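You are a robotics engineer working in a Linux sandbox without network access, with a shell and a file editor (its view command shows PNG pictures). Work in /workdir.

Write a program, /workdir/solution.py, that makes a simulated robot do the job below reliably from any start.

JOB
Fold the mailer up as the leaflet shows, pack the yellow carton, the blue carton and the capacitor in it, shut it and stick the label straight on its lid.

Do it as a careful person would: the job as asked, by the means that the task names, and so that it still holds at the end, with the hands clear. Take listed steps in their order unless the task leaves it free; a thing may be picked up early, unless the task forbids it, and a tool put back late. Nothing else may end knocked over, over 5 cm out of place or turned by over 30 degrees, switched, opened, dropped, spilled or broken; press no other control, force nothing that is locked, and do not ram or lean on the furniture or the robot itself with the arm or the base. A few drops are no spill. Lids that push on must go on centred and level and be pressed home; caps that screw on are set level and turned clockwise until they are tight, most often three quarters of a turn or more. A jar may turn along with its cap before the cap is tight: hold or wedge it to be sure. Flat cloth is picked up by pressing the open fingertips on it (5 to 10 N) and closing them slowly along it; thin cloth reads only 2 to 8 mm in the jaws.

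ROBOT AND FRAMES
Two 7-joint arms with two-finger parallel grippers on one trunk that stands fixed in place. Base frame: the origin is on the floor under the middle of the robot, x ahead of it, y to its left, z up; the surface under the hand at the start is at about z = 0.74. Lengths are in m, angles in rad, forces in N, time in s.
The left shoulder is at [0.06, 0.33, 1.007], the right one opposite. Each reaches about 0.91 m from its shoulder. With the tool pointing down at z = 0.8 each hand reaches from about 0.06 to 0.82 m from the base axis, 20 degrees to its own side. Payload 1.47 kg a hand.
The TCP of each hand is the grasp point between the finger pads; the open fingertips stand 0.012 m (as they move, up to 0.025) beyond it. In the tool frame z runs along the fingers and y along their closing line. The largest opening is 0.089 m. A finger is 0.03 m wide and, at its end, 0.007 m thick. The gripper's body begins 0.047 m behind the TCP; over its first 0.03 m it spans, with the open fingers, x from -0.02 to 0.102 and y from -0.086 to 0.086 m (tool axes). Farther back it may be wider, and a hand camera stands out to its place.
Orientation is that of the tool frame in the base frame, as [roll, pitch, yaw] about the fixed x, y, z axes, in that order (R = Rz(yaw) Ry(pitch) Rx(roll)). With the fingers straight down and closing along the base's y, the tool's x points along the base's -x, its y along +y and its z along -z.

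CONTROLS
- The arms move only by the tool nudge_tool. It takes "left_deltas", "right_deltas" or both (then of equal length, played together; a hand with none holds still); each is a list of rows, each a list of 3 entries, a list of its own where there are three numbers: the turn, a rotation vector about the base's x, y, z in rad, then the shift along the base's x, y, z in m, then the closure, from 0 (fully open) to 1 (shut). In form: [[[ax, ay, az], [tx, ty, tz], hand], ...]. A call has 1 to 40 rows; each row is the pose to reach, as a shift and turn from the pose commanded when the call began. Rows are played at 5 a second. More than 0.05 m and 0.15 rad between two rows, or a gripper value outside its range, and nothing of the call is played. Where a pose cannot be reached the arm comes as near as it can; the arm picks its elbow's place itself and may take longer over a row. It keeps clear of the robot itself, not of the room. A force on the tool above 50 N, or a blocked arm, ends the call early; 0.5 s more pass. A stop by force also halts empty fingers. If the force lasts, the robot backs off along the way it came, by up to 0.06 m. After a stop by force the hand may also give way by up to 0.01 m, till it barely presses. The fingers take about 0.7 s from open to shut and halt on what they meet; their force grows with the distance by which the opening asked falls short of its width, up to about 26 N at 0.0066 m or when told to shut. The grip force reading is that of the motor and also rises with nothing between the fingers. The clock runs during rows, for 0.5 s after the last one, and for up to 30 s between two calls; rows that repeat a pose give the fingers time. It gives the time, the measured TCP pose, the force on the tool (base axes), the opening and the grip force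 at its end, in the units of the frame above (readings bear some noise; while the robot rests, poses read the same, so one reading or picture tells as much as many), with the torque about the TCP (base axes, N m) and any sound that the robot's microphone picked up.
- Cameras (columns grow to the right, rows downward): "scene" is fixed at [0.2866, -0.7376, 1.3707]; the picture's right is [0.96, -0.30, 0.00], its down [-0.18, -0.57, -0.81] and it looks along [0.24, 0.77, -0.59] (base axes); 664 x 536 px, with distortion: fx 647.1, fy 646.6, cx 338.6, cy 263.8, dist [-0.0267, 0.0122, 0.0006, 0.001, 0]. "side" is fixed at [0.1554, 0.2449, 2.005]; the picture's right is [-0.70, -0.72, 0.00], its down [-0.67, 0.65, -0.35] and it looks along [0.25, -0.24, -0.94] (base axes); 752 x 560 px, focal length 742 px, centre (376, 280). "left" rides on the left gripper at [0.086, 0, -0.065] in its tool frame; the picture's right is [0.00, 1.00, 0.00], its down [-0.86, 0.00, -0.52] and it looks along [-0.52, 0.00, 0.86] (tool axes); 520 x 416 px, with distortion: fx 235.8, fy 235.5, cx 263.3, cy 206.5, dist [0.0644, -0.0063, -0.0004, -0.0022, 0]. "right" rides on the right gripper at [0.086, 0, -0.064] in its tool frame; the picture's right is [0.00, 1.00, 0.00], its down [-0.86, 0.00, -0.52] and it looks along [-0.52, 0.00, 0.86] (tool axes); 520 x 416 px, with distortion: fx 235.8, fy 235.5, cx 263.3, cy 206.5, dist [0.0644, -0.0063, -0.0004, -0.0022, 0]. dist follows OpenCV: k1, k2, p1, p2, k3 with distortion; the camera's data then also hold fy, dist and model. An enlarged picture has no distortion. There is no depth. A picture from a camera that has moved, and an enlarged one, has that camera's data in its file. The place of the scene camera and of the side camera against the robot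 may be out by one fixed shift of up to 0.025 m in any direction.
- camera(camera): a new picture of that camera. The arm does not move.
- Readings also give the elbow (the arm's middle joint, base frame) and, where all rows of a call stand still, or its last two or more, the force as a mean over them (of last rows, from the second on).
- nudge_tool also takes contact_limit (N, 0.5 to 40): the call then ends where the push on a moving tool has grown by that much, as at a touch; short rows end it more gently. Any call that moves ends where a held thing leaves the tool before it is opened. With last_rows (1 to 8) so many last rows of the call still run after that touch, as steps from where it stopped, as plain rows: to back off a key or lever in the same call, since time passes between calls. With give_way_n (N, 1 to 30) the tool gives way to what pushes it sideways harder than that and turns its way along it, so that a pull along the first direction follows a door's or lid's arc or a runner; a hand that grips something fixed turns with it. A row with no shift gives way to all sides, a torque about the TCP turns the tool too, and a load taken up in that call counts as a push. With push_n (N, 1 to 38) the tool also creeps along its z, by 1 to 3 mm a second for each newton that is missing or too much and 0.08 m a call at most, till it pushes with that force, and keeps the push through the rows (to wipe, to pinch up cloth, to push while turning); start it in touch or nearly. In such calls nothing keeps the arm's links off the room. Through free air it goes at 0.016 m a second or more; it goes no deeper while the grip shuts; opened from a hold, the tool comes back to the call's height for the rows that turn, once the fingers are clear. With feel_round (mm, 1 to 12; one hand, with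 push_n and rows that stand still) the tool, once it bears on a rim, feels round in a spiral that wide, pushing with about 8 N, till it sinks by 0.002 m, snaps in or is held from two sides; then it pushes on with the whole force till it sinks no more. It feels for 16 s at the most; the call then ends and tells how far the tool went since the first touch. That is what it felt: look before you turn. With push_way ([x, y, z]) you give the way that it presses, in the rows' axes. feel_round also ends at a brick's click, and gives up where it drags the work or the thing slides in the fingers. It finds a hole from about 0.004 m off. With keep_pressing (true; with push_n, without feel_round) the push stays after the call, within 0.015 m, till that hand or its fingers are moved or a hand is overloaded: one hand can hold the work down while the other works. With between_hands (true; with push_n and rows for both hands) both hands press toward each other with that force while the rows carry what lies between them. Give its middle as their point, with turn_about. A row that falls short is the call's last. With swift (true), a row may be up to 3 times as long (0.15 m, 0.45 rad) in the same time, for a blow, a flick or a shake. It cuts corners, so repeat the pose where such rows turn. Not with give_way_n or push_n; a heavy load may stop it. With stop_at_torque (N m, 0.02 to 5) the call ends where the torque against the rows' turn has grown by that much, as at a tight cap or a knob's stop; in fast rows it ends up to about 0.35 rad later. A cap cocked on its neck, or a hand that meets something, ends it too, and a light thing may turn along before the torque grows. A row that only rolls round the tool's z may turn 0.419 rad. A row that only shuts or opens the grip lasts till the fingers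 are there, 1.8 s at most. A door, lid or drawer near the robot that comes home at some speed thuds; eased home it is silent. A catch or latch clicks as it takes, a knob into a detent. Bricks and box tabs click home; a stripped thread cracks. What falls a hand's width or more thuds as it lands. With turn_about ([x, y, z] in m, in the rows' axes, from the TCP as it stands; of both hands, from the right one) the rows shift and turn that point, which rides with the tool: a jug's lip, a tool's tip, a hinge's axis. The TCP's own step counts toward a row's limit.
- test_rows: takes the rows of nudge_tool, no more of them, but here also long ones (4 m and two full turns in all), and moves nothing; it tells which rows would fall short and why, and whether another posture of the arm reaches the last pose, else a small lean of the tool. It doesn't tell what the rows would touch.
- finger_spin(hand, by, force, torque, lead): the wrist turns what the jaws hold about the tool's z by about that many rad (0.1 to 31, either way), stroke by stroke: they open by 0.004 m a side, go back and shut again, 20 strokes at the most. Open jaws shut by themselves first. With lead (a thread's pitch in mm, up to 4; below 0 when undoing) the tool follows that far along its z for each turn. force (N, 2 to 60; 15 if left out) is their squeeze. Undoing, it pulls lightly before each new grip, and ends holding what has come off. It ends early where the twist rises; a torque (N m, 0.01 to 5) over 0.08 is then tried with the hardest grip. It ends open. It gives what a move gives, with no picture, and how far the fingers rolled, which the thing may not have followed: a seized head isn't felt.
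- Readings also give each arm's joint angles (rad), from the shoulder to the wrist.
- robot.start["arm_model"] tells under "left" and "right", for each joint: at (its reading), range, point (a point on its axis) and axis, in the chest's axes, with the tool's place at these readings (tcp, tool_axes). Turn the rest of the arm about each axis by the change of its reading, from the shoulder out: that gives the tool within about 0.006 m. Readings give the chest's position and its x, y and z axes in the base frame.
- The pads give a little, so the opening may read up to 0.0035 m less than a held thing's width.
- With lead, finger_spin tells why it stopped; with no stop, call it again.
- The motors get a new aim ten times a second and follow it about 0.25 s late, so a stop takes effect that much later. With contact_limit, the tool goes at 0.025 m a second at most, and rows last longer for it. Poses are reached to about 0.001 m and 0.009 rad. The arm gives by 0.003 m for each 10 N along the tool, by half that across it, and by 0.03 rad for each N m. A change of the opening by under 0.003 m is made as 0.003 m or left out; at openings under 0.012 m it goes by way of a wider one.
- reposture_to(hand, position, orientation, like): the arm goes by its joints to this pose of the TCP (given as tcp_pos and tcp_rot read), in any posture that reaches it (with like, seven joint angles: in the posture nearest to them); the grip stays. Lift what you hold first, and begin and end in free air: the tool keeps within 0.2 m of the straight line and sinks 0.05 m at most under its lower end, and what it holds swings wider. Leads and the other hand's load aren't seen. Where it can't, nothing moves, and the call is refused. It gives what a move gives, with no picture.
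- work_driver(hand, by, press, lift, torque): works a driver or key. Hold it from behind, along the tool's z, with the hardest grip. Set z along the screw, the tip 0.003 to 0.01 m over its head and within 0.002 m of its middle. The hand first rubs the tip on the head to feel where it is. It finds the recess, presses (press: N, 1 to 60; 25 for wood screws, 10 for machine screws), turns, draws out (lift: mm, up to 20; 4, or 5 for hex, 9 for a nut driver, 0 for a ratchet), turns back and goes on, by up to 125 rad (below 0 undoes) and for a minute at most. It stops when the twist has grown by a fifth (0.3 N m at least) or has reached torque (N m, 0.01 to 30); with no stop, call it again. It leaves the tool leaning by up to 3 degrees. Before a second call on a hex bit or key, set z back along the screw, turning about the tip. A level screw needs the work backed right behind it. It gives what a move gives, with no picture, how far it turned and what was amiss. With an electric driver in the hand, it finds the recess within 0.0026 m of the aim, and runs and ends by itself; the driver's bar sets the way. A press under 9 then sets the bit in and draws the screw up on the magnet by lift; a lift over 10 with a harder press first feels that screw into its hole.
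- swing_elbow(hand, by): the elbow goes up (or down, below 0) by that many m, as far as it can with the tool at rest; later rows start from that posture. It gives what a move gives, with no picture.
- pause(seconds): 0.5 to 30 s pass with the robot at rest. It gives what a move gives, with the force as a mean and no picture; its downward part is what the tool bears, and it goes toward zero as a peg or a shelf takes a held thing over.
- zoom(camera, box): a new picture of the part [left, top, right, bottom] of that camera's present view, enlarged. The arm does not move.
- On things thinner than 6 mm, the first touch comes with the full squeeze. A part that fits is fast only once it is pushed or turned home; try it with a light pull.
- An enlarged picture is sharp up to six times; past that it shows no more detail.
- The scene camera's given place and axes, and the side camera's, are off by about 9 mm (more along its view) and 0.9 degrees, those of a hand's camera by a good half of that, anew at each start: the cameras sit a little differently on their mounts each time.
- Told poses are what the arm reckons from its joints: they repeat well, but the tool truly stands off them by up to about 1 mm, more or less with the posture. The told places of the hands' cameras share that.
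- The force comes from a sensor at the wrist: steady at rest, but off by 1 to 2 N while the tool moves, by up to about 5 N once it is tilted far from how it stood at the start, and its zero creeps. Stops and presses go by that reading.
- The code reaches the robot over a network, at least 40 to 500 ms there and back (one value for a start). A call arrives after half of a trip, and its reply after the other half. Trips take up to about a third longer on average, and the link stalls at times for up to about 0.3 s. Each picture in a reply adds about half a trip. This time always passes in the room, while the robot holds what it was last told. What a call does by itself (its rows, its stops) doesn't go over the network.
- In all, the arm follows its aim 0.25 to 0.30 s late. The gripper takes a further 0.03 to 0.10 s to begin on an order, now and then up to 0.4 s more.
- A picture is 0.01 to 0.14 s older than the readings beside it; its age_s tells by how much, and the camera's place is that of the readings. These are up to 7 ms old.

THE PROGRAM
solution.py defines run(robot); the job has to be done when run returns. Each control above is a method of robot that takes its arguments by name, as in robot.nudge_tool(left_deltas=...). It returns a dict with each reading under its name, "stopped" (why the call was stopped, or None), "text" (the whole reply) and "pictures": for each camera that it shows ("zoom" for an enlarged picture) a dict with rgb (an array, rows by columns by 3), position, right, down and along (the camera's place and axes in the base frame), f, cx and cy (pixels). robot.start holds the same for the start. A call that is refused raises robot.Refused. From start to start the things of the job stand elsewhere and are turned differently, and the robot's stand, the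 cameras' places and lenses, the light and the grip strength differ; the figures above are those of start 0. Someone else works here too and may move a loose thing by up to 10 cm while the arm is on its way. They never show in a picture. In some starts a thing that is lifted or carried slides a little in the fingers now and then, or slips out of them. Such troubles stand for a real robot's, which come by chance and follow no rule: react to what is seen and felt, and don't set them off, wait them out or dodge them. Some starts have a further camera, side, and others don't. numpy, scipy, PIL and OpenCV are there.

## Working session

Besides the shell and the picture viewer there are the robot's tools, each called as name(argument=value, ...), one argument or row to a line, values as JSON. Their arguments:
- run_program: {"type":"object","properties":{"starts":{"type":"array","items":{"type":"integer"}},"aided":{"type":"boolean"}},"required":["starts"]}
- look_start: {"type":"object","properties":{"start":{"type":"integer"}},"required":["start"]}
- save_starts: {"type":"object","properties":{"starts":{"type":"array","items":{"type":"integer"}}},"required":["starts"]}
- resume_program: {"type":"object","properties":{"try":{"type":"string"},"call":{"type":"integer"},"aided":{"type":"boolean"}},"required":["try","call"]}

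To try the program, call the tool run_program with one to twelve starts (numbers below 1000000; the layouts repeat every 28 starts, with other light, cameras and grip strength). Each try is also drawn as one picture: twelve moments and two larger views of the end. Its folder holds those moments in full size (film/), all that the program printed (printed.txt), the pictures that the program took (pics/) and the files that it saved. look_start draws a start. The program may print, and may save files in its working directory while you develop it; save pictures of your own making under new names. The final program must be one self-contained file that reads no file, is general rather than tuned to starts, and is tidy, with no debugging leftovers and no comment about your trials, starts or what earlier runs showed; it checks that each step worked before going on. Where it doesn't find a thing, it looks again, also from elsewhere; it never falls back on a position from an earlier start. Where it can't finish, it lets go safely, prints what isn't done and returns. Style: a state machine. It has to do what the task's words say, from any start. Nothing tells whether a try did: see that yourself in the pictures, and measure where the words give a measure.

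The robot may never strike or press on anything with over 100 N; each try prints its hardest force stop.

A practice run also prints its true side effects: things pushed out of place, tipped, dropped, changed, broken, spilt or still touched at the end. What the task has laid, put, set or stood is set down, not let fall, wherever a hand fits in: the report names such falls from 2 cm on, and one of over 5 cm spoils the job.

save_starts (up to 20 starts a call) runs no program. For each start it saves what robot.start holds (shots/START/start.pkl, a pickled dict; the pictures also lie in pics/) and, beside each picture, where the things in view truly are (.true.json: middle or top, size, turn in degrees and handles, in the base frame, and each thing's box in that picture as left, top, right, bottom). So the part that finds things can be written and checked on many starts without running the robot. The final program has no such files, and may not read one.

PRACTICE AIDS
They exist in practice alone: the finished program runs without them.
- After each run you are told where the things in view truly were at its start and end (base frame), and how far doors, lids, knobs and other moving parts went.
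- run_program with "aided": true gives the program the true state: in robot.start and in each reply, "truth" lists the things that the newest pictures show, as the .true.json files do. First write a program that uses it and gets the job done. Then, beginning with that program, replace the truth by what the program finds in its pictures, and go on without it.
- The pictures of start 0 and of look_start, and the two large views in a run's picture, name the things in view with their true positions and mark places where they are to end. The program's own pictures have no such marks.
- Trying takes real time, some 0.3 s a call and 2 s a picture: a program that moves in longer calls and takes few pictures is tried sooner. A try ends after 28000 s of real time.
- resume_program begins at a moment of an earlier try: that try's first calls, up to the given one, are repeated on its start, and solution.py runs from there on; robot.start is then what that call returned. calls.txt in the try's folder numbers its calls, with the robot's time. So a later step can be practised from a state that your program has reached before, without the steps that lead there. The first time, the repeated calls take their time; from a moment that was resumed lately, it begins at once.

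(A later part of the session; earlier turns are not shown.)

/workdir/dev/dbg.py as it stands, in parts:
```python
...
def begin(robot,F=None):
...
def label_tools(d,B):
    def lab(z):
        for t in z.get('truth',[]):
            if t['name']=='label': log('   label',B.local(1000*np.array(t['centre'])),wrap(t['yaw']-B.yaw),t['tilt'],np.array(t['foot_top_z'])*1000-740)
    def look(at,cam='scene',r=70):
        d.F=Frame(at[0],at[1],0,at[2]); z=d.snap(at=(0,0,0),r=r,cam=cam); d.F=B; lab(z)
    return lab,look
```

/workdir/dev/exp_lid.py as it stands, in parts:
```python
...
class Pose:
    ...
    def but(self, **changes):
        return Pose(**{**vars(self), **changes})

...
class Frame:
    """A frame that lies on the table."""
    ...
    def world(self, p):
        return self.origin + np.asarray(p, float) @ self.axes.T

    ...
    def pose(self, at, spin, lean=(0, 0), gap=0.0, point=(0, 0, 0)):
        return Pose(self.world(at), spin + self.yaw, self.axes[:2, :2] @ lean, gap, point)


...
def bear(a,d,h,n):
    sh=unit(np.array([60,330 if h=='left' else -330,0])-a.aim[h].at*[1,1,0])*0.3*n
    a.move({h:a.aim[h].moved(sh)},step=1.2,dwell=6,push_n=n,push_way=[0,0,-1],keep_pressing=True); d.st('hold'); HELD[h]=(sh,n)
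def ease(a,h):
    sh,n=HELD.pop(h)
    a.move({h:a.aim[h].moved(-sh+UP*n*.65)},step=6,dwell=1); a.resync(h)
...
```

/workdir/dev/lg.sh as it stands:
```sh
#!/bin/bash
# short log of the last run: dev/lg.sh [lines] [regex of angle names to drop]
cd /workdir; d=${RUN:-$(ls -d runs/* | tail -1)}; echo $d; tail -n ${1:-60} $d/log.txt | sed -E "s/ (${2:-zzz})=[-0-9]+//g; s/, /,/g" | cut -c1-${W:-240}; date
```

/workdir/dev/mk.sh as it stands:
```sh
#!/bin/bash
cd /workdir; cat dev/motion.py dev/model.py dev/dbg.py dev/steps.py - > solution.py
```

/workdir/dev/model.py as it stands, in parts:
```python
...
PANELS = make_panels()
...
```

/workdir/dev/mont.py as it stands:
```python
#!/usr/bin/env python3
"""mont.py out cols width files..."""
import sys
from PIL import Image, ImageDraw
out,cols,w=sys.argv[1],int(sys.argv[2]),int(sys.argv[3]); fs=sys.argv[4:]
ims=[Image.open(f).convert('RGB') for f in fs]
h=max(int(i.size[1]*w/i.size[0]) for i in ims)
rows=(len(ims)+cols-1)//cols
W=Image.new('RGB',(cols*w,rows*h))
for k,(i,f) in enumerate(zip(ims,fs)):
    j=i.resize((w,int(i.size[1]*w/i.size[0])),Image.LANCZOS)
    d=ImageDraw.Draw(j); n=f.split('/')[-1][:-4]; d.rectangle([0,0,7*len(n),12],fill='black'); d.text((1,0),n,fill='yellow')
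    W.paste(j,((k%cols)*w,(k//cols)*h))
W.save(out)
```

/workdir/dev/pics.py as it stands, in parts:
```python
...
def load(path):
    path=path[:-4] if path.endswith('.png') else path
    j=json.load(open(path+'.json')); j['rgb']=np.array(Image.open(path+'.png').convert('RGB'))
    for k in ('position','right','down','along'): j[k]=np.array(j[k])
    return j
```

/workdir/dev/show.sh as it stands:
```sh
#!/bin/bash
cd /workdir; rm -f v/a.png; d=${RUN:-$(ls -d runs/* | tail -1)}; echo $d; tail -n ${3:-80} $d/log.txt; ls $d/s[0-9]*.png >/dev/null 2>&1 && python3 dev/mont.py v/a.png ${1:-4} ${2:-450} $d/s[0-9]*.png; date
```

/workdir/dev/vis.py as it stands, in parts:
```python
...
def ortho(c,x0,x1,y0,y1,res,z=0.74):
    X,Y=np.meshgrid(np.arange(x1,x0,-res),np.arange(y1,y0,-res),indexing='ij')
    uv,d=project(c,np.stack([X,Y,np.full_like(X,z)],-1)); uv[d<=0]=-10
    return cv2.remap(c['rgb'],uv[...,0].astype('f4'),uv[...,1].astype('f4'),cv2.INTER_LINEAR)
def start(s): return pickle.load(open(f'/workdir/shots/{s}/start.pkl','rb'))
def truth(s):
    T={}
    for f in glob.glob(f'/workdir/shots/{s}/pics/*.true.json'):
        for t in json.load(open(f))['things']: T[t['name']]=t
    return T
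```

```bash
cd /workdir; W=250 dev/lg.sh 50 'Lfe|Lbe|Rfe|Rbe|Lin|Lout|Rin|Rout|Ltop|Rtop|Lwing|Rwing|F|B|tuck' | grep -v snap | sed -E 's/ l \[[^r]*r / /'; dev/show.sh 3 520 0
```

```text
runs/046_start24
   label [334.1,-8.6,122.0] 11.0 46 [98.0,147.0]
over t 502.3 [20.0,-21.8,136.3] [-0.5,0.9,0.7] | M[0,0,1] y0 t0 lid=91 
   label [20.7,-3.9,124.0] 0.0 46 [99.0,148.0]
   label [20.7,-3.9,123.0] 0.0 46 [99.0,148.0]
   label [20.7,-3.9,123.0] 0.0 46 [98.0,148.0]
down t 510.6 [20.6,-21.4,115.9] [-0.8,1.0,0.7] | M[0,0,1] y0 t0 lid=91 
   label [20.8,-2.9,103.0] 0.0 47 [78.0,128.0]
down t 512.1 [20.6,-21.9,105.8] [-0.8,1.0,0.8] | M[0,0,1] y0 t0 lid=91 
   label [20.7,-3.9,93.0] 0.0 47 [68.0,118.0]
down t 513.7 [20.5,-21.9,96.2] [-0.6,1.0,0.7] | M[0,0,1] y0 t0 lid=91 
   label [20.8,-2.9,84.0] 0.0 41 [62.0,107.0]
down t 515.2 [19.9,-22.2,86.0] [-0.8,1.0,0.8] | M[0,0,1] y0 t0 lid=91 
   label [19.9,-1.8,76.0] 0.0 29 [59.0,92.0]
down t 516.7 [19.9,-22.2,77.8] [-0.7,0.9,0.9] | M[0,0,1] y0 t0 lid=91 
   label [20.1,-0.8,69.0] 0.0 20 [57.0,81.0]
down t 518.2 [19.9,-22.0,71.7] [-0.7,1.0,0.9] | M[0,0,1] y0 t0 lid=91 
   label [20.1,-0.8,64.0] 0.0 14 [56.0,73.0]
   label [20.1,-0.8,64.0] 0.0 14 [56.0,73.0]
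open t 520.2 [20.1,-21.5,75.8] [-0.7,0.9,0.7] | M[0,0,1] y0 t0 lid=91 
   label [19.9,-1.8,64.0] 0.0 14 [56.0,73.0]
   label [19.9,-1.8,64.0] 0.0 14 [56.0,73.0]
out t 523.0 [20.5,-44.6,76.6] [-0.8,1.1,0.8] | M[0,0,1] y0 t0 lid=91 
   label [17.9,-23.7,64.0] 5.0 15 [55.0,74.0]
   label [17.9,-23.7,64.0] 5.0 15 [55.0,74.0]
out t 526.3 [19.9,-90.1,140.2] [-0.7,0.9,0.8] | M[0,0,1] y0 t0 lid=91 
   label [17.1,-72.1,123.0] 6.0 46 [97.0,148.0]
   label [17.1,-72.1,123.0] 6.0 46 [97.0,148.0]
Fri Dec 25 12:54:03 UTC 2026
runs/046_start24
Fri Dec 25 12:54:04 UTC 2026
```

View /workdir/v/a.png

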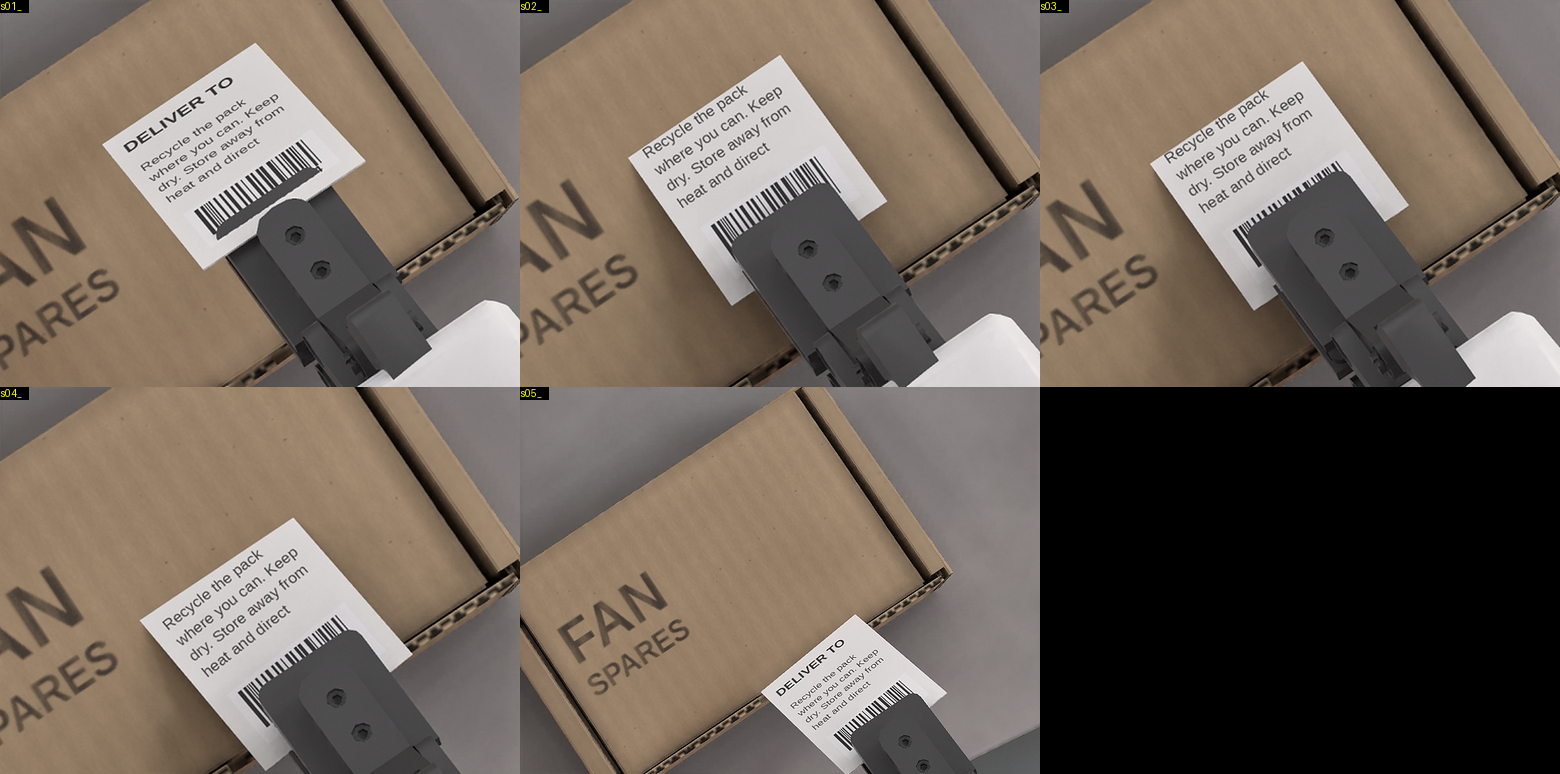

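```bash
cd /workdir; sed -n 231,248p runs/046_start24/calls.txt | tr '\n' ';'
dev/mk.sh <<'EOF'
def run(robot):
    a,d,go=begin(robot,Frame(500,-13,-82)); B=d.F; a.aim['right']=a.aim['right'].but(gap=0)
    lab,look=label_tools(d,B)
    H=lambda v,z,gap,p=22: B.pose((20,v,z),0,(0,-(90-p)),gap)
    T=lambda v,z,u=20: B.pose((u,v,z),180,(0,0),0)
    go('above',left=[T(20,150,-60),T(20,90),T(20,63)],dwell=1); lab(a.reply)
    bear(a,d,'left',8); lab(a.reply); look(B.world((20,0,65)))
    go('open',right=[H(-22,75,10)],dwell=3); lab(a.reply)
    for v in (-26,-32,-40,-50):
        go('out',right=[H(v,76,10)],dwell=2,step=3); lab(a.reply)
    look(B.world((20,0,65)))
    go('out',right=[H(-70,90,10),H(-120,140,10)],dwell=2,step=10); lab(a.reply)
    ease(a,'left'); go(left=[T(20,80),T(20,150,-150)]); lab(a.reply); look(B.world((20,0,65)),'side',r=110); look(B.world((20,0,65)),r=70)
    for v in (0,-25):
        go(left=[T(v,100),T(v,63)]); bear(a,d,'left',8); lab(a.reply); ease(a,'left'); go(left=T(v,90))
    go(left=T(20,150,-150)); look(B.world((20,0,65)),'side',r=110); look(B.world((20,0,65)),r=70)
EOF
```

```text
231 499.3 s pause;232 502.3 s nudge_tool;233 502.5 s camera;234 502.8 s zoom;235 508.7 s pause;236 510.6 s nudge_tool;237 512.1 s nudge_tool;238 513.7 s nudge_tool;239 515.2 s nudge_tool;240 516.7 s nudge_tool;241 518.2 s nudge_tool;242 518.4 s zoom;243 520.2 s nudge_tool;244 520.4 s zoom;245 523.0 s nudge_tool;246 523.1 s zoom;247 526.3 s nudge_tool;248 526.5 s zoom;
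```

resume_program(
  try="046_start24",
  call=241,
  aided=true,
)

```text
start 24: the program ran to its end; ended at 555 s after 27 calls; force stops 0; side effects: none; picture: runs/047_start24/film.png
truly, at the start (base frame, m): mailer middle [0.459, -0.003, 0.741], turned -90.0 degrees; yellow carton middle [0.593, 0.233, 0.749], turned 115.0 degrees; mailer inside top [0.463, -0.003, 0.743], turned -90.0 degrees; blue carton middle [0.627, 0.369, 0.748], turned -101.0 degrees; capacitor middle [0.706, 0.151, 0.749], turned 141.0 degrees; label middle [0.548, -0.341, 0.816], turned -77.0 degrees; mailer left inner wall middle [0.457, 0.177, 0.741], turned to -0.0 degrees (shut 90.0, open 0.0); mailer left wall top middle [0.458, 0.145, 0.741], turned to -0.0 degrees (shut 90.0, open 0.0); mailer left outer wall middle [0.458, 0.112, 0.741], turned to -0.0 degrees (shut 90.0, open 0.0); mailer right front ear middle [0.38, -0.109, 0.741], turned to -0.0 degrees (shut 90.0, open 0.0); mailer left front ear middle [0.378, 0.101, 0.741], turned to -0.0 degrees (shut 90.0, open 0.0); mailer right outer wall middle [0.459, -0.119, 0.741], turned to -0.0 degrees (shut 90.0, open 0.0); mailer front wall middle [0.378, -0.004, 0.741], turned to -0.0 degrees (shut 90.0, open 0.0); mailer right wall top middle [0.459, -0.152, 0.741], turned to -0.0 degrees (shut 90.0, open 0.0); mailer left back ear middle [0.537, 0.102, 0.741], turned to 0.0 degrees (shut 90.0, open 0.0); mailer right inner wall middle [0.46, -0.184, 0.741], turned to -0.0 degrees (shut 90.0, open 0.0)
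truly, at the end (base frame, m): mailer middle [0.501, -0.013, 0.741], turned -82.0 degrees; yellow carton middle [0.593, 0.233, 0.749], turned 115.0 degrees; blue carton middle [0.627, 0.369, 0.748], turned -101.0 degrees; capacitor middle [0.706, 0.151, 0.749], turned 141.0 degrees; label middle [0.503, -0.034, 0.8], turned -82.0 degrees; mailer left wall top middle [0.489, 0.069, 0.801], turned to 81.9 degrees (shut 90.0, open 0.0); mailer front wall middle [0.449, -0.021, 0.771], turned to 89.3 degrees (shut 90.0, open 0.0); mailer tuck flap middle [0.452, -0.02, 0.77], turned to 88.1 degrees (shut 90.0, open 0.0); mailer left outer wall middle [0.488, 0.072, 0.771], turned to 89.6 degrees (shut 90.0, open 0.0); mailer left lid wing middle [0.491, 0.06, 0.777], turned to 90.2 degrees (shut 90.0, open 0.0); mailer left inner wall middle [0.489, 0.065, 0.773], turned to 97.3 degrees (shut 90.0, open 0.0); mailer lid middle [0.501, -0.013, 0.798], turned to 91.5 degrees (shut 90.0, open 0.0); mailer right front ear middle [0.483, -0.099, 0.77], turned to 89.4 degrees (shut 90.0, open 0.0); mailer right wall top middle [0.512, -0.095, 0.801], turned to 82.8 degrees (shut 90.0, open 0.0); mailer right lid wing middle [0.512, -0.085, 0.777], turned to 96.2 degrees (shut 90.0, open 0.0); mailer right inner wall middle [0.512, -0.091, 0.773], turned to 96.5 degrees (shut 90.0, open 0.0)
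truly, parts that move: mailer left inner wall turns from 90 (shut) to 0 (open) degrees: -0 at the start, -0 to 97.4 on the way, 97.3 at the end; mailer left wall top turns from 90 (shut) to 0 (open) degrees: -0 at the start, -0 to 81.9 on the way, 81.9 at the end; mailer left outer wall turns from 90 (shut) to 0 (open) degrees: -0 at the start, -0 to 89.6 on the way, 89.6 at the end; mailer right front ear turns from 90 (shut) to 0 (open) degrees: -0 at the start, -0 to 89.4 on the way, 89.4 at the end; mailer left front ear turns from 90 (shut) to 0 (open) degrees: -0 at the start, -0 to -0 on the way, -0 at the end; mailer right outer wall turns from 90 (shut) to 0 (open) degrees: -0 at the start, -0 to 89.6 on the way, 89.6 at the end; mailer front wall turns from 90 (shut) to 0 (open) degrees: -0 at the start, -0 to 89.3 on the way, 89.3 at the end; mailer right wall top turns from 90 (shut) to 0 (open) degrees: -0 at the start, -0 to 82.8 on the way, 82.8 at the end
```

```bash
cd /workdir; W=250 dev/lg.sh 50 'Lfe|Lbe|Rfe|Rbe|Lin|Lout|Rin|Rout|Ltop|Rtop|Lwing|Rwing|F|B|tuck' | grep -v snap ; dev/show.sh 3 450 0
```

```text
runs/047_start24
above t 520.9 l [20.2,20.0,63.4] [-0.2,0.1,0.1] r [20.6,-22.1,71.5] [-0.7,1.2,0.8] | M[0,0,1] y0 t0 lid=91 
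   label [21.1,-0.9,64.0] 0.0 14 [56.0,73.0]
hold t 523.2 l [19.3,18.9,60.8] [-0.4,-0.2,8.0] r [20.3,-22.0,71.5] [-0.8,1.3,0.7] | M[0,0,1] y0 t0 lid=91 
   label [21.1,-0.9,64.0] 0.0 17 [54.0,74.0]
   label [21.1,-0.9,64.0] 0.0 17 [54.0,74.0]
open t 525.6 l [19.4,18.9,60.7] [-0.3,-0.2,8.0] r [19.9,-22.4,75.0] [-0.7,1.0,0.8] | M[0,0,1] y0 t0 lid=91 
   label [21.1,-0.9,63.0] 0.0 12 [56.0,70.0]
out t 527.0 l [19.4,18.9,60.7] [-0.3,-0.2,8.0] r [19.7,-26.1,76.0] [-0.6,1.0,0.7] | M[0,0,1] y0 t0 lid=92 
   label [21.1,-0.9,62.0] 0.0 10 [56.0,68.0]
out t 528.5 l [19.4,18.9,60.7] [-0.3,-0.2,8.0] r [20.2,-32.4,76.1] [-0.6,0.8,0.8] | M[0,0,1] y0 t0 lid=92 
   label [21.1,-0.9,60.0] 0.0 3 [58.0,62.0]
out t 530.3 l [19.4,18.9,60.7] [-0.3,-0.2,8.0] r [19.8,-39.9,76.4] [-0.8,0.9,0.8] | M[0,0,1] y0 t0 lid=92 
   label [21.1,-0.9,60.0] 0.0 3 [58.0,62.0]
out t 532.2 l [19.4,18.9,60.7] [-0.4,-0.2,8.0] r [19.7,-49.5,76.4] [-0.6,1.0,0.8] | M[0,0,1] y0 t0 lid=92 
   label [21.1,-0.9,60.0] 0.0 3 [58.0,62.0]
   label [21.1,-0.9,60.0] 0.0 3 [58.0,62.0]
out t 535.9 l [19.4,18.9,60.7] [-0.3,-0.2,8.0] r [20.3,-120.0,140.1] [-0.7,0.8,0.8] | M[0,0,1] y0 t0 lid=92 
   label [21.1,-0.9,60.0] 0.0 3 [58.0,62.0]
   label [21.1,-0.9,60.0] 0.0 3 [58.0,62.0]
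   label [21.1,-0.9,60.0] 0.0 3 [58.0,62.0]
   label [21.1,-0.9,60.0] 0.0 3 [58.0,62.0]
hold t 544.9 l [19.9,-1.2,59.8] [-1.2,-0.9,8.0] r [20.3,-119.9,139.9] [-0.9,0.9,0.8] | M[0,0,1] y0 t0 lid=92 
   label [21.1,-0.9,60.0] 0.0 3 [58.0,62.0]
hold t 550.5 l [19.2,-25.6,58.9] [-1.1,-0.8,7.8] r [20.3,-119.9,140.0] [-0.8,0.9,0.7] | M[0,1,1] y0 t0 lid=92 
   label [21.1,-0.9,60.0] 0.0 3 [58.0,62.0]
   label [21.2,0.0,60.0] 0.0 3 [58.0,62.0]
   label [21.2,0.0,60.0] 0.0 3 [58.0,62.0]
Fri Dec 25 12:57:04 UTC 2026
runs/047_start24
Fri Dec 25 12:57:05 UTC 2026
```

View /workdir/v/a.png

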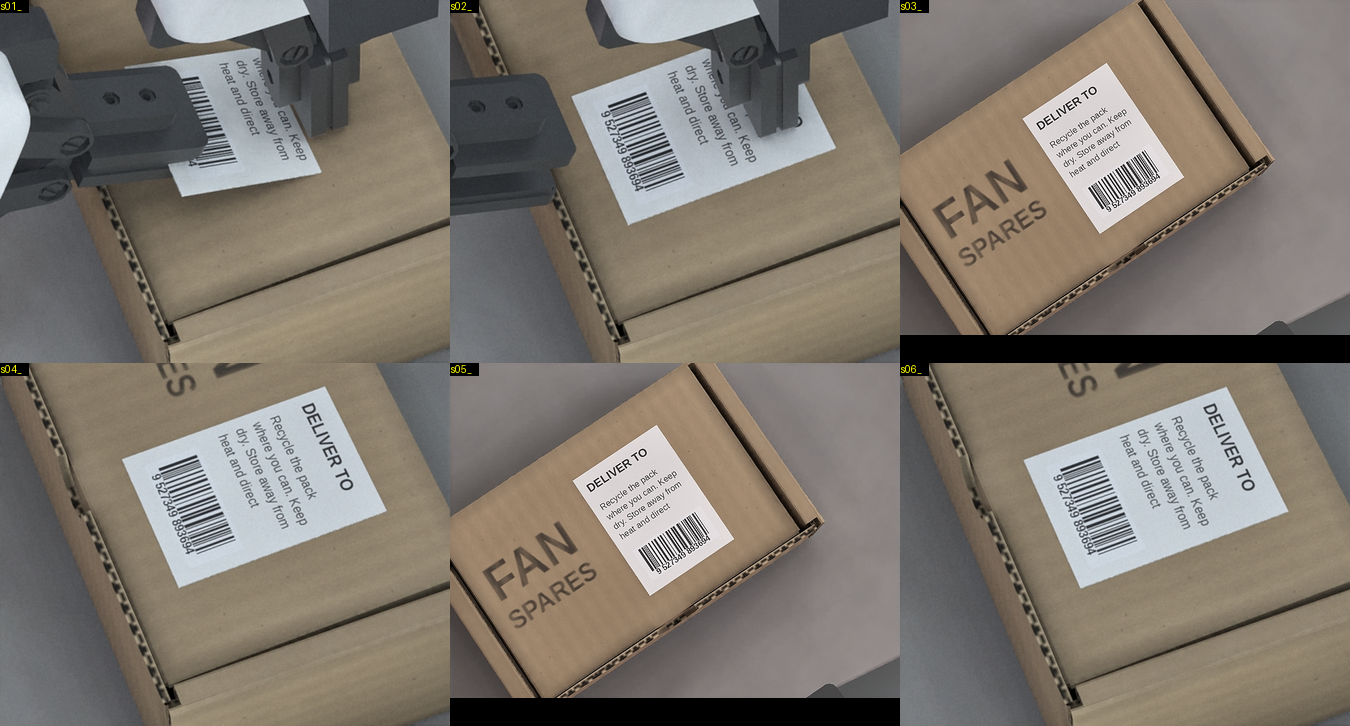

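```bash
cd /workdir; cp solution.py dev/exp_label.py
cat dev/vis.py | head -40; cat dev/kin.py | head -60; cat shots/24/pics/000_scene.json; python3 -c "
import pickle; s=pickle.load(open('shots/24/start.pkl','rb')); print(s.keys()); print({k:(v if k!='rgb' else v.shape) for k,v in s['pictures']['left'].items()}); print(s['arm_model']['left'])"
```

```text
import numpy as np, cv2, pickle, json, glob
def project(c,P):
    d=np.asarray(P,float)-c['position']; z=d@c['along']; x=d@c['right']/z; y=d@c['down']/z
    if 'dist' in c and c['dist'] is not None:
        k1,k2,p1,p2,k3=c['dist']; r2=x*x+y*y; s=1+k1*r2+k2*r2*r2+k3*r2**3
        x,y=x*s+2*p1*x*y+p2*(r2+2*x*x),y*s+p1*(r2+2*y*y)+2*p2*x*y
        z=np.where(r2>3,-1,z)
    return np.stack([c['cx']+c['f']*x,c['cy']+c.get('fy',c['f'])*y],-1),z
def ortho(c,x0,x1,y0,y1,res,z=0.74):
    X,Y=np.meshgrid(np.arange(x1,x0,-res),np.arange(y1,y0,-res),indexing='ij')
    uv,d=project(c,np.stack([X,Y,np.full_like(X,z)],-1)); uv[d<=0]=-10
    return cv2.remap(c['rgb'],uv[...,0].astype('f4'),uv[...,1].astype('f4'),cv2.INTER_LINEAR)
def start(s): return pickle.load(open(f'/workdir/shots/{s}/start.pkl','rb'))
def truth(s):
    T={}
    for f in glob.glob(f'/workdir/shots/{s}/pics/*.true.json'):
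        for t in json.load(open(f))['things']: T[t['name']]=t
    return T
import numpy as np, pickle
from scipy.spatial.transform import Rotation as Rot
def rv(v):
    v=np.asarray(v,float); a=np.linalg.norm(v)
    if a<1e-12: return np.eye(3)
    k=v/a; K=np.array([[0,-k[2],k[1]],[k[2],0,-k[0]],[-k[1],k[0],0]])
    return np.eye(3)+np.sin(a)*K+(1-np.cos(a))*K@K
def logR(R): return Rot.from_matrix(R).as_rotvec()
class Kin:
    def __init__(s,m,chest=(0,0,1.007)):
        s.q0=np.array(m['at']); s.lim=np.array(m['range']); s.P=np.array(m['point'])+chest
        s.A=np.array(m['axis']); s.A/=np.linalg.norm(s.A,axis=1)[:,None]
        s.tcp=np.array(m['tcp'])+chest; s.R0=Rot.from_matrix(np.array(m['tool_axes']).T).as_matrix()
    def fk(s,q):
        R=np.eye(3); t=np.zeros(3); P=[];A=[]
        for i in range(7):
            P.append(R@s.P[i]+t); A.append(R@s.A[i])
            Q=rv(s.A[i]*(q[i]-s.q0[i])); t=t+R@(s.P[i]-Q@s.P[i]); R=R@Q
        return R@s.tcp+t,R@s.R0,np.array(P),np.array(A)
    def ik(s,p,R,q,n=60,qn=None):
        q=np.array(q,float)
        for k in range(n):
            pp,RR,P,A=s.fk(q)
            e=np.r_[p-pp,0.3*logR(R@RR.T)]
            if np.linalg.norm(e)<1e-4 and (qn is None or k>15): return q,True
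            J=np.vstack([np.cross(A,pp-P).T,0.3*A.T])
            Jp=J.T@np.linalg.inv(J@J.T+1e-4*np.eye(6))
            d=Jp@e
            if qn is not None and k<n-10: d+=0.2*(np.eye(7)-Jp@J)@(qn-q)
            m=np.abs(d).max()
            if m>0.3: d*=0.3/m
            q=np.clip(q+d,s.lim[:,0],s.lim[:,1])
        return q,np.linalg.norm(e)<1e-3
if __name__=='__main__':
    d=pickle.load(open('shots/0/start.pkl','rb'))
    for h in ('left','right'):
        K=Kin(d['arm_model'][h]); p,R,P,A=K.fk(np.zeros(7)); print(h,p.round(4),R.round(2),P.round(4),A.round(2),sep='\n')
{"position": [0.4214, -0.5178, 1.5907], "right": [0.9691, -0.2465, 0.0], "down": [-0.204, -0.8019, -0.5615], "along": [0.1384, 0.5442, -0.8275], "f": 563.4, "cx": 338.6, "cy": 263.8, "fy": 562.9, "dist": [-0.0267, 0.0122, 0.0006, 0.001, 0], "model": "radial", "age_s": 0.055}dict_keys(['stopped', 'text', 'time', 'left_tcp_pos', 'left_tcp_rot', 'left_force', 'left_torque', 'left_finger_gap', 'left_grip_force', 'left_joint angles', 'left_elbow', 'right_tcp_pos', 'right_tcp_rot', 'right_force', 'right_torque', 'right_finger_gap', 'right_grip_force', 'right_joint angles', 'right_elbow', 'chest position', 'chest axes', 'pictures', 'arm_model'])
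{'position': array([0.3362, 0.1885, 1.1274]), 'right': array([2.2e-03, 1.0e+00, 3.0e-04]), 'down': array([ 0.8558, -0.0021,  0.5172]), 'along': array([ 0.5172, -0.0009, -0.8558]), 'f': 235.8, 'cx': 263.3, 'cy': 206.5, 'fy': 235.5, 'dist': array([ 0.0644, -0.0063, -0.0004, -0.0022,  0.    ]), 'model': 'radial', 'age_s': 0.053, 'rgb': (416, 520, 3)}
{'at': [0.67632, -0.31573, -0.25709, 2.07712, -0.08116, 1.37008, -2.69601], 'range': [[-3.05433, 3.05433], [-2.02458, 2.05949], [-3.05433, 3.05433], [-0.05236, 3.15905], [-3.05433, 3.05433], [-1.65806, 3.10669], [-3.05433, 3.05433]], 'point': [[0.06, 0.33, 0.0], [0.06, 0.33, 0.0], [-0.011, 0.387, 0.2785], [0.035, 0.3672, 0.2943], [0.3542, 0.2209, 0.3021], [0.3542, 0.2209, 0.3021], [0.4228, 0.188, 0.2052]], 'axis': [[0.0, 0.0, -1.0], [0.6259, 0.7799, 0.0], [0.2422, -0.1944, -0.9506], [0.4169, 0.9055, -0.0789], [-0.8836, 0.4242, 0.1983], [0.4328, 0.9015, 0.0005], [-0.0012, 0.0, 1.0]], 'slides': [False, False, False, False, False, False, False], 'tcp': [0.423, 0.188, 0.0554], 'tool_axes': [[-1.0, 0.002, -0.0012], [0.002, 1.0, 0.0], [0.0012, 0.0, -1.0]]}
```

```bash
cd /workdir; cat > /tmp/maps.py <<'EOF'
import sys; sys.path.insert(0,'dev')
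from vis import *
exec(open('dev/motion.py').read()); exec(open('dev/model.py').read())
from PIL import Image
x0,x1,y0,y1,res=0.1,1.15,-0.65,0.75,0.0029
def px(p): return (int((y1-p[1]/1000)/res),int((x1-p[0]/1000)/res))
ims=[]
for s in range(28):
    S=start(s); T=truth(s); P=S['pictures']
    im=ortho(P['scene'],x0,x1,y0,y1,res)
    if 'side' in P:
        b=ortho(P['side'],x0,x1,y0,y1,res); m=im.sum(2)==0; im[m]=b[m]
    for h in ('left','right'):
        b=ortho(P[h],x0,x1,y0,y1,res); m=im.sum(2)==0; im[m]=b[m]
    im=np.ascontiguousarray(im)
    for x in range(200,1101,100): cv2.line(im,px((x,750)),px((x,730)),(255,0,0),1); cv2.putText(im,str(x//100),px((x-10,725)),0,.35,(255,0,0))
    cv2.line(im,px((500,750)),px((500,-650)),(255,120,120),1); cv2.line(im,px((100,0)),px((1150,0)),(255,120,120),1)
    m=T['mailer']; F=Frame(m['centre'][0]*1000,m['centre'][1]*1000,m['yaw'])
    for n,(_,_,_,o) in PANELS.items(): cv2.polylines(im,[np.array([px(F.world((*p,0))) for p in o])],True,(0,120,0),1)
    for n in ('yellow carton','blue carton','capacitor','label','label feeder'):
        if n in T:
            t=T[n]; G=Frame(t['centre'][0]*1000,t['centre'][1]*1000,t['yaw']); a,b=500*np.array(t['size'][:2])
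            cv2.polylines(im,[np.array([px(G.world((i*a,j*b,0))) for i,j in ((1,1),(1,-1),(-1,-1),(-1,1))])],True,(255,0,255),1)
    cv2.putText(im,str(s),(440,20),0,.7,(255,255,0),2); ims.append(im)
for k,name in enumerate('abc'):
    L=ims[12*k:12*k+12]; L+= [np.zeros_like(ims[0])]*(-len(L)%4)
    Image.fromarray(np.vstack([np.hstack(L[i:i+4]) for i in range(0,len(L),4)])).save(f'v/{name}.png')
EOF
python3 /tmp/maps.py
```

```text
(no output)
```

View /workdir/v/a.png

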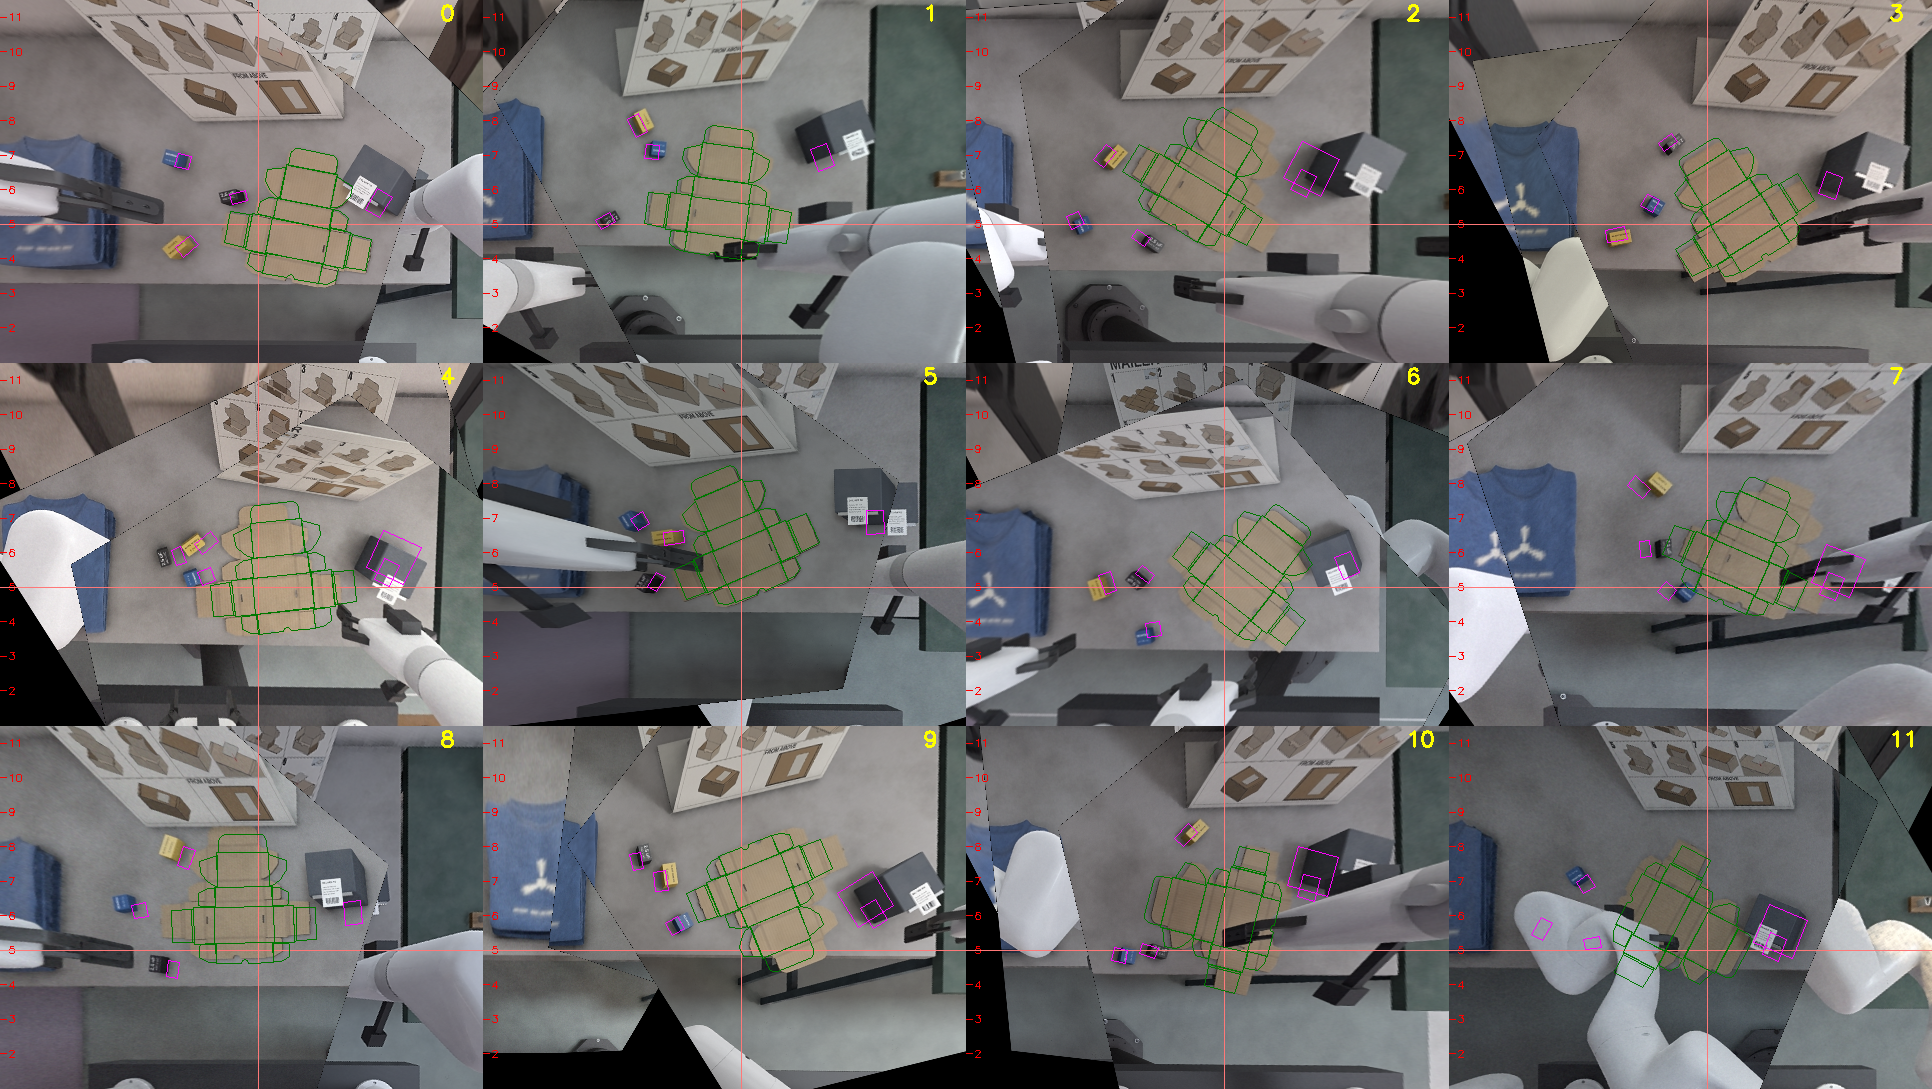

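View /workdir/v/b.png

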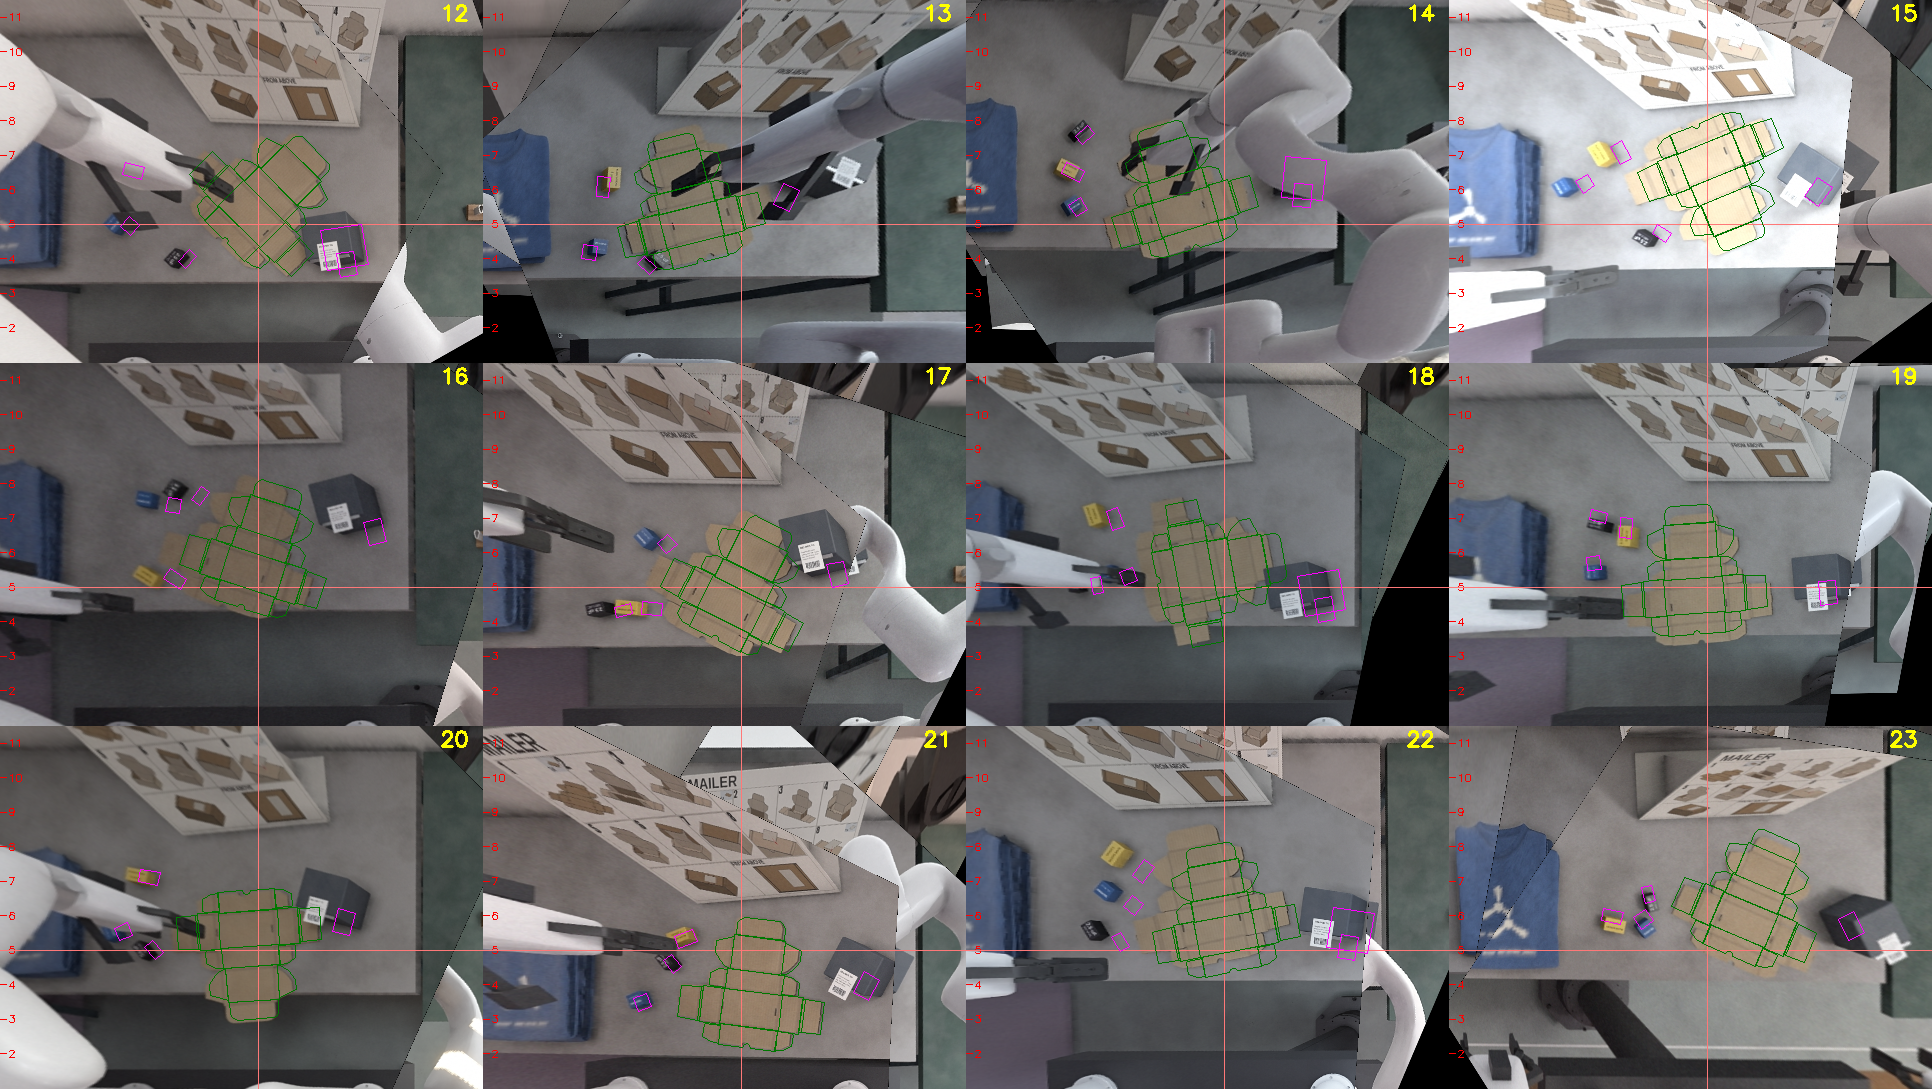

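View /workdir/v/c.png

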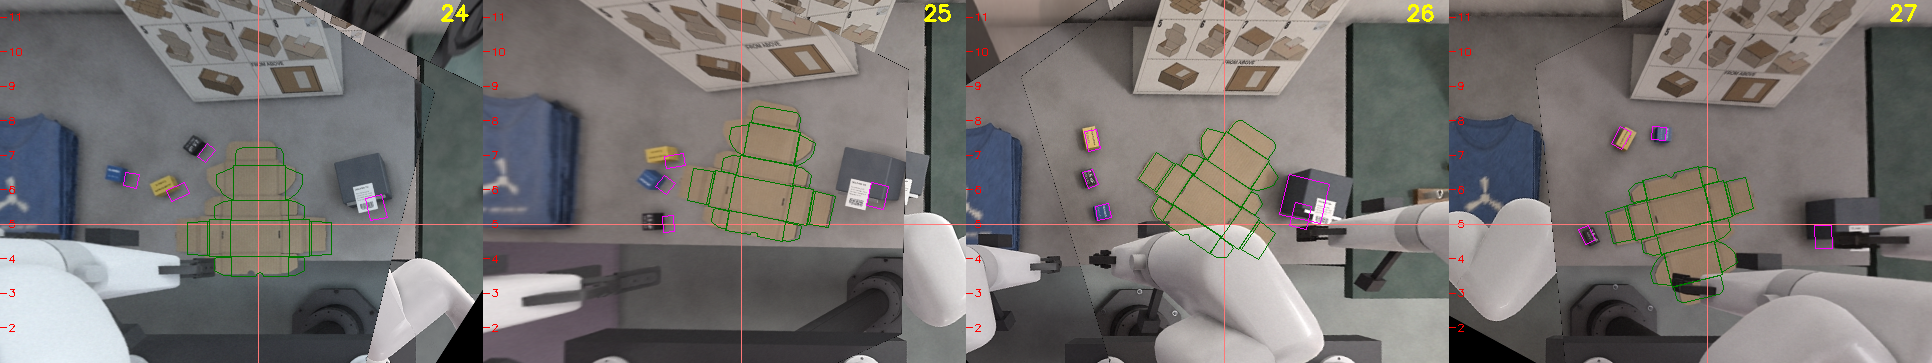

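```bash
cd /workdir
rm -f /tmp/m/*; for s in 0 5 15 16 13 21; do cp shots/$s/pics/000_left.png /tmp/m/${s}_l.png; cp shots/$s/pics/000_right.png /tmp/m/${s}_r.png; done; python3 dev/mont.py v/a.png 4 440 /tmp/m/*.png; sed -n 1,60p /tmp/outl.py
```

```text
import sys; sys.path.insert(0,'/tmp')
from rect import *
V0=np.array([(0,-100.4),(7,-103),(10,-110.4),(82.4,-110.4),(82.5,-108.5),(105,-107),(129,-93),(129,-58),(126,-54.5),(82.4,-54.5),(85.8,-51.6),(91,-53),(144.9,-53),(145,-49.5),(208,-46.5),(208,-12),(211,-10),(211,10),(208,12),(208,46.5),(145,49.5),(144.9,53),(91,53),(85.8,51.6),(82.4,54.5),(126,54.5),(129,58),(129,93),(105,107),(82.5,108.5),(82.4,110.4),(74.7,112.5),(82,114),(92,119),(105,130),(116,145),(124,160),(124,183),(74.7,203),(74.7,210.2),(70,210.3),(70,243),(68.5,251),(64,257),(58,260.5),(50,262),(0,262)])
skip={8,9,10,15,16,17,22,23,24,29,30,31}
def pts(V):
    P=[];N=[];
    for i in range(len(V)-1):
        if i in skip: continue
        L=np.linalg.norm(V0[i+1]-V0[i]); 
        if L<4: continue
        t=np.linspace(1.5/L,1-1.5/L,max(2,int(L/3)))[:,None]; d=unit(V[i+1]-V[i])
        for s in (1,-1):
            P.append((V[i]+t*(V[i+1]-V[i]))*[s,1]); N.append(np.tile([d[1]*s,-d[0]],(len(t),1)))
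    n=sum(map(len,P))
    for v in (-51.6,51.6,110.4,210.2):
        u=np.arange(-60,61,4.); P.append(np.c_[u,u*0+v]); N.append(np.tile([0,1.],(len(u),1)))
    for s in (1,-1):
        for u,v0,v1 in ((85.8,20,45),(85.8,-45,-20),(82.4,-100,-62),(82.4,62,100),(74.7,122,195),(148.15,-42,42)):
            v=np.arange(v0,v1,3.); P.append(np.c_[v*0+u*s,v]); N.append(np.tile([1.,0],(len(v),1)))
    P=np.vstack(P);N=np.vstack(N)
    return np.c_[P,np.full(len(P),3.)],np.c_[N,np.zeros(len(P))],n
def unpack(x): return x[:7],Frame(*(np.array([514,-4,-89])+x[7:10])),V0+x[10:].reshape(-1,2)
x=np.zeros(10+V0.size); x[:7]=[-4.5,-.3,-5,0,.28,-.36,0]
for rng in (8,5,3,2,2):
    cx,F,V=unpack(x); P,N,n=pts(V); obs=[]
    for c in C:
        cc=corr(c,cx); im=c['rgb'].astype(float); ch=gaussian_filter(im[...,0]-im[...,2],0.7); lum=gaussian_filter(im.mean(-1),0.7)
        bad=cv2.dilate(cv2.morphologyEx((lum<85).astype('u1'),cv2.MORPH_OPEN,np.ones((9,9))),np.ones((21,21)))
        s=np.arange(-rng-3,rng+3.01,.2); uv,_=project(cc,F.world(P[:,None]+N[:,None]*s[:,None])/1000)
        g=lambda I: map_coordinates(I,[uv[...,1],uv[...,0]],order=1,cval=np.nan)
        a=g(ch); l=g(lum); ok=np.isfinite(a).all(1)&(g(bad.astype(float)).max(1)==0)
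        a=np.nan_to_num(a); l=np.nan_to_num(l)
        sc=-np.gradient(gaussian_filter(a,(0,1.5)),axis=1); sc[n:]=-gaussian_filter(l,(0,8))[n:]
        sc[:,np.abs(s)>rng]=-1e9; k=sc.argmax(1); ok&=np.abs(s[k])<rng-.3
        i=np.nonzero(ok)[0]; obs.append((i,uv[i,k[i]]))
    def res(x):
        cx,F,V=unpack(x); P,N,n=pts(V); r=[]
        for c,(i,q) in zip(C,obs):
            cc=corr(c,cx); T=np.cross(N[i],[0,0,1]); p=project(cc,F.world(P[i])/1000)[0]; t=project(cc,F.world(P[i]+T)/1000)[0]-p; m=project(cc,F.world(P[i]+N[i])/1000)[0]-p
            cr=lambda a,b:a[:,0]*b[:,1]-a[:,1]*b[:,0]
            r.append(cr(q-p,t)/cr(m,t)*np.where(i<n,1,.6))
        return np.r_[np.concatenate(r),x[:7]*[.05,.05,.05,.5,.5,.5,1],x[10:]*0.25]
    o=least_squares(res,x,loss='soft_l1',f_scale=0.4,max_nfev=6); x=o.x; print(rng,x[:10].round(2),np.median(np.abs(o.fun)).round(2))
cx,F,V=unpack(x); print([tuple(v) for v in V.round(1).tolist()])
S=8
im=[rect(corr(C[i],cx),*b,1/S,F) for i,b in ((6,(70,220,-115,15)),(8,(55,140,-5,125)))]
for j,b in zip(im,((70,220,-115,15),(55,140,-5,125))):
    for u in range(b[0]//10*10,b[1],10):
        for v in range(b[2]//10*10,b[3],10): cv2.circle(j,((u-b[0])*S,(b[3]-v)*S),1,(0,0,255),-1)
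    for v in V: cv2.circle(j,(int((v[0]-b[0])*S),int((b[3]-v[1])*S)),2,(255,0,0),-1)
Image.fromarray(np.hstack(im)).save('/workdir/v/a.png')
```

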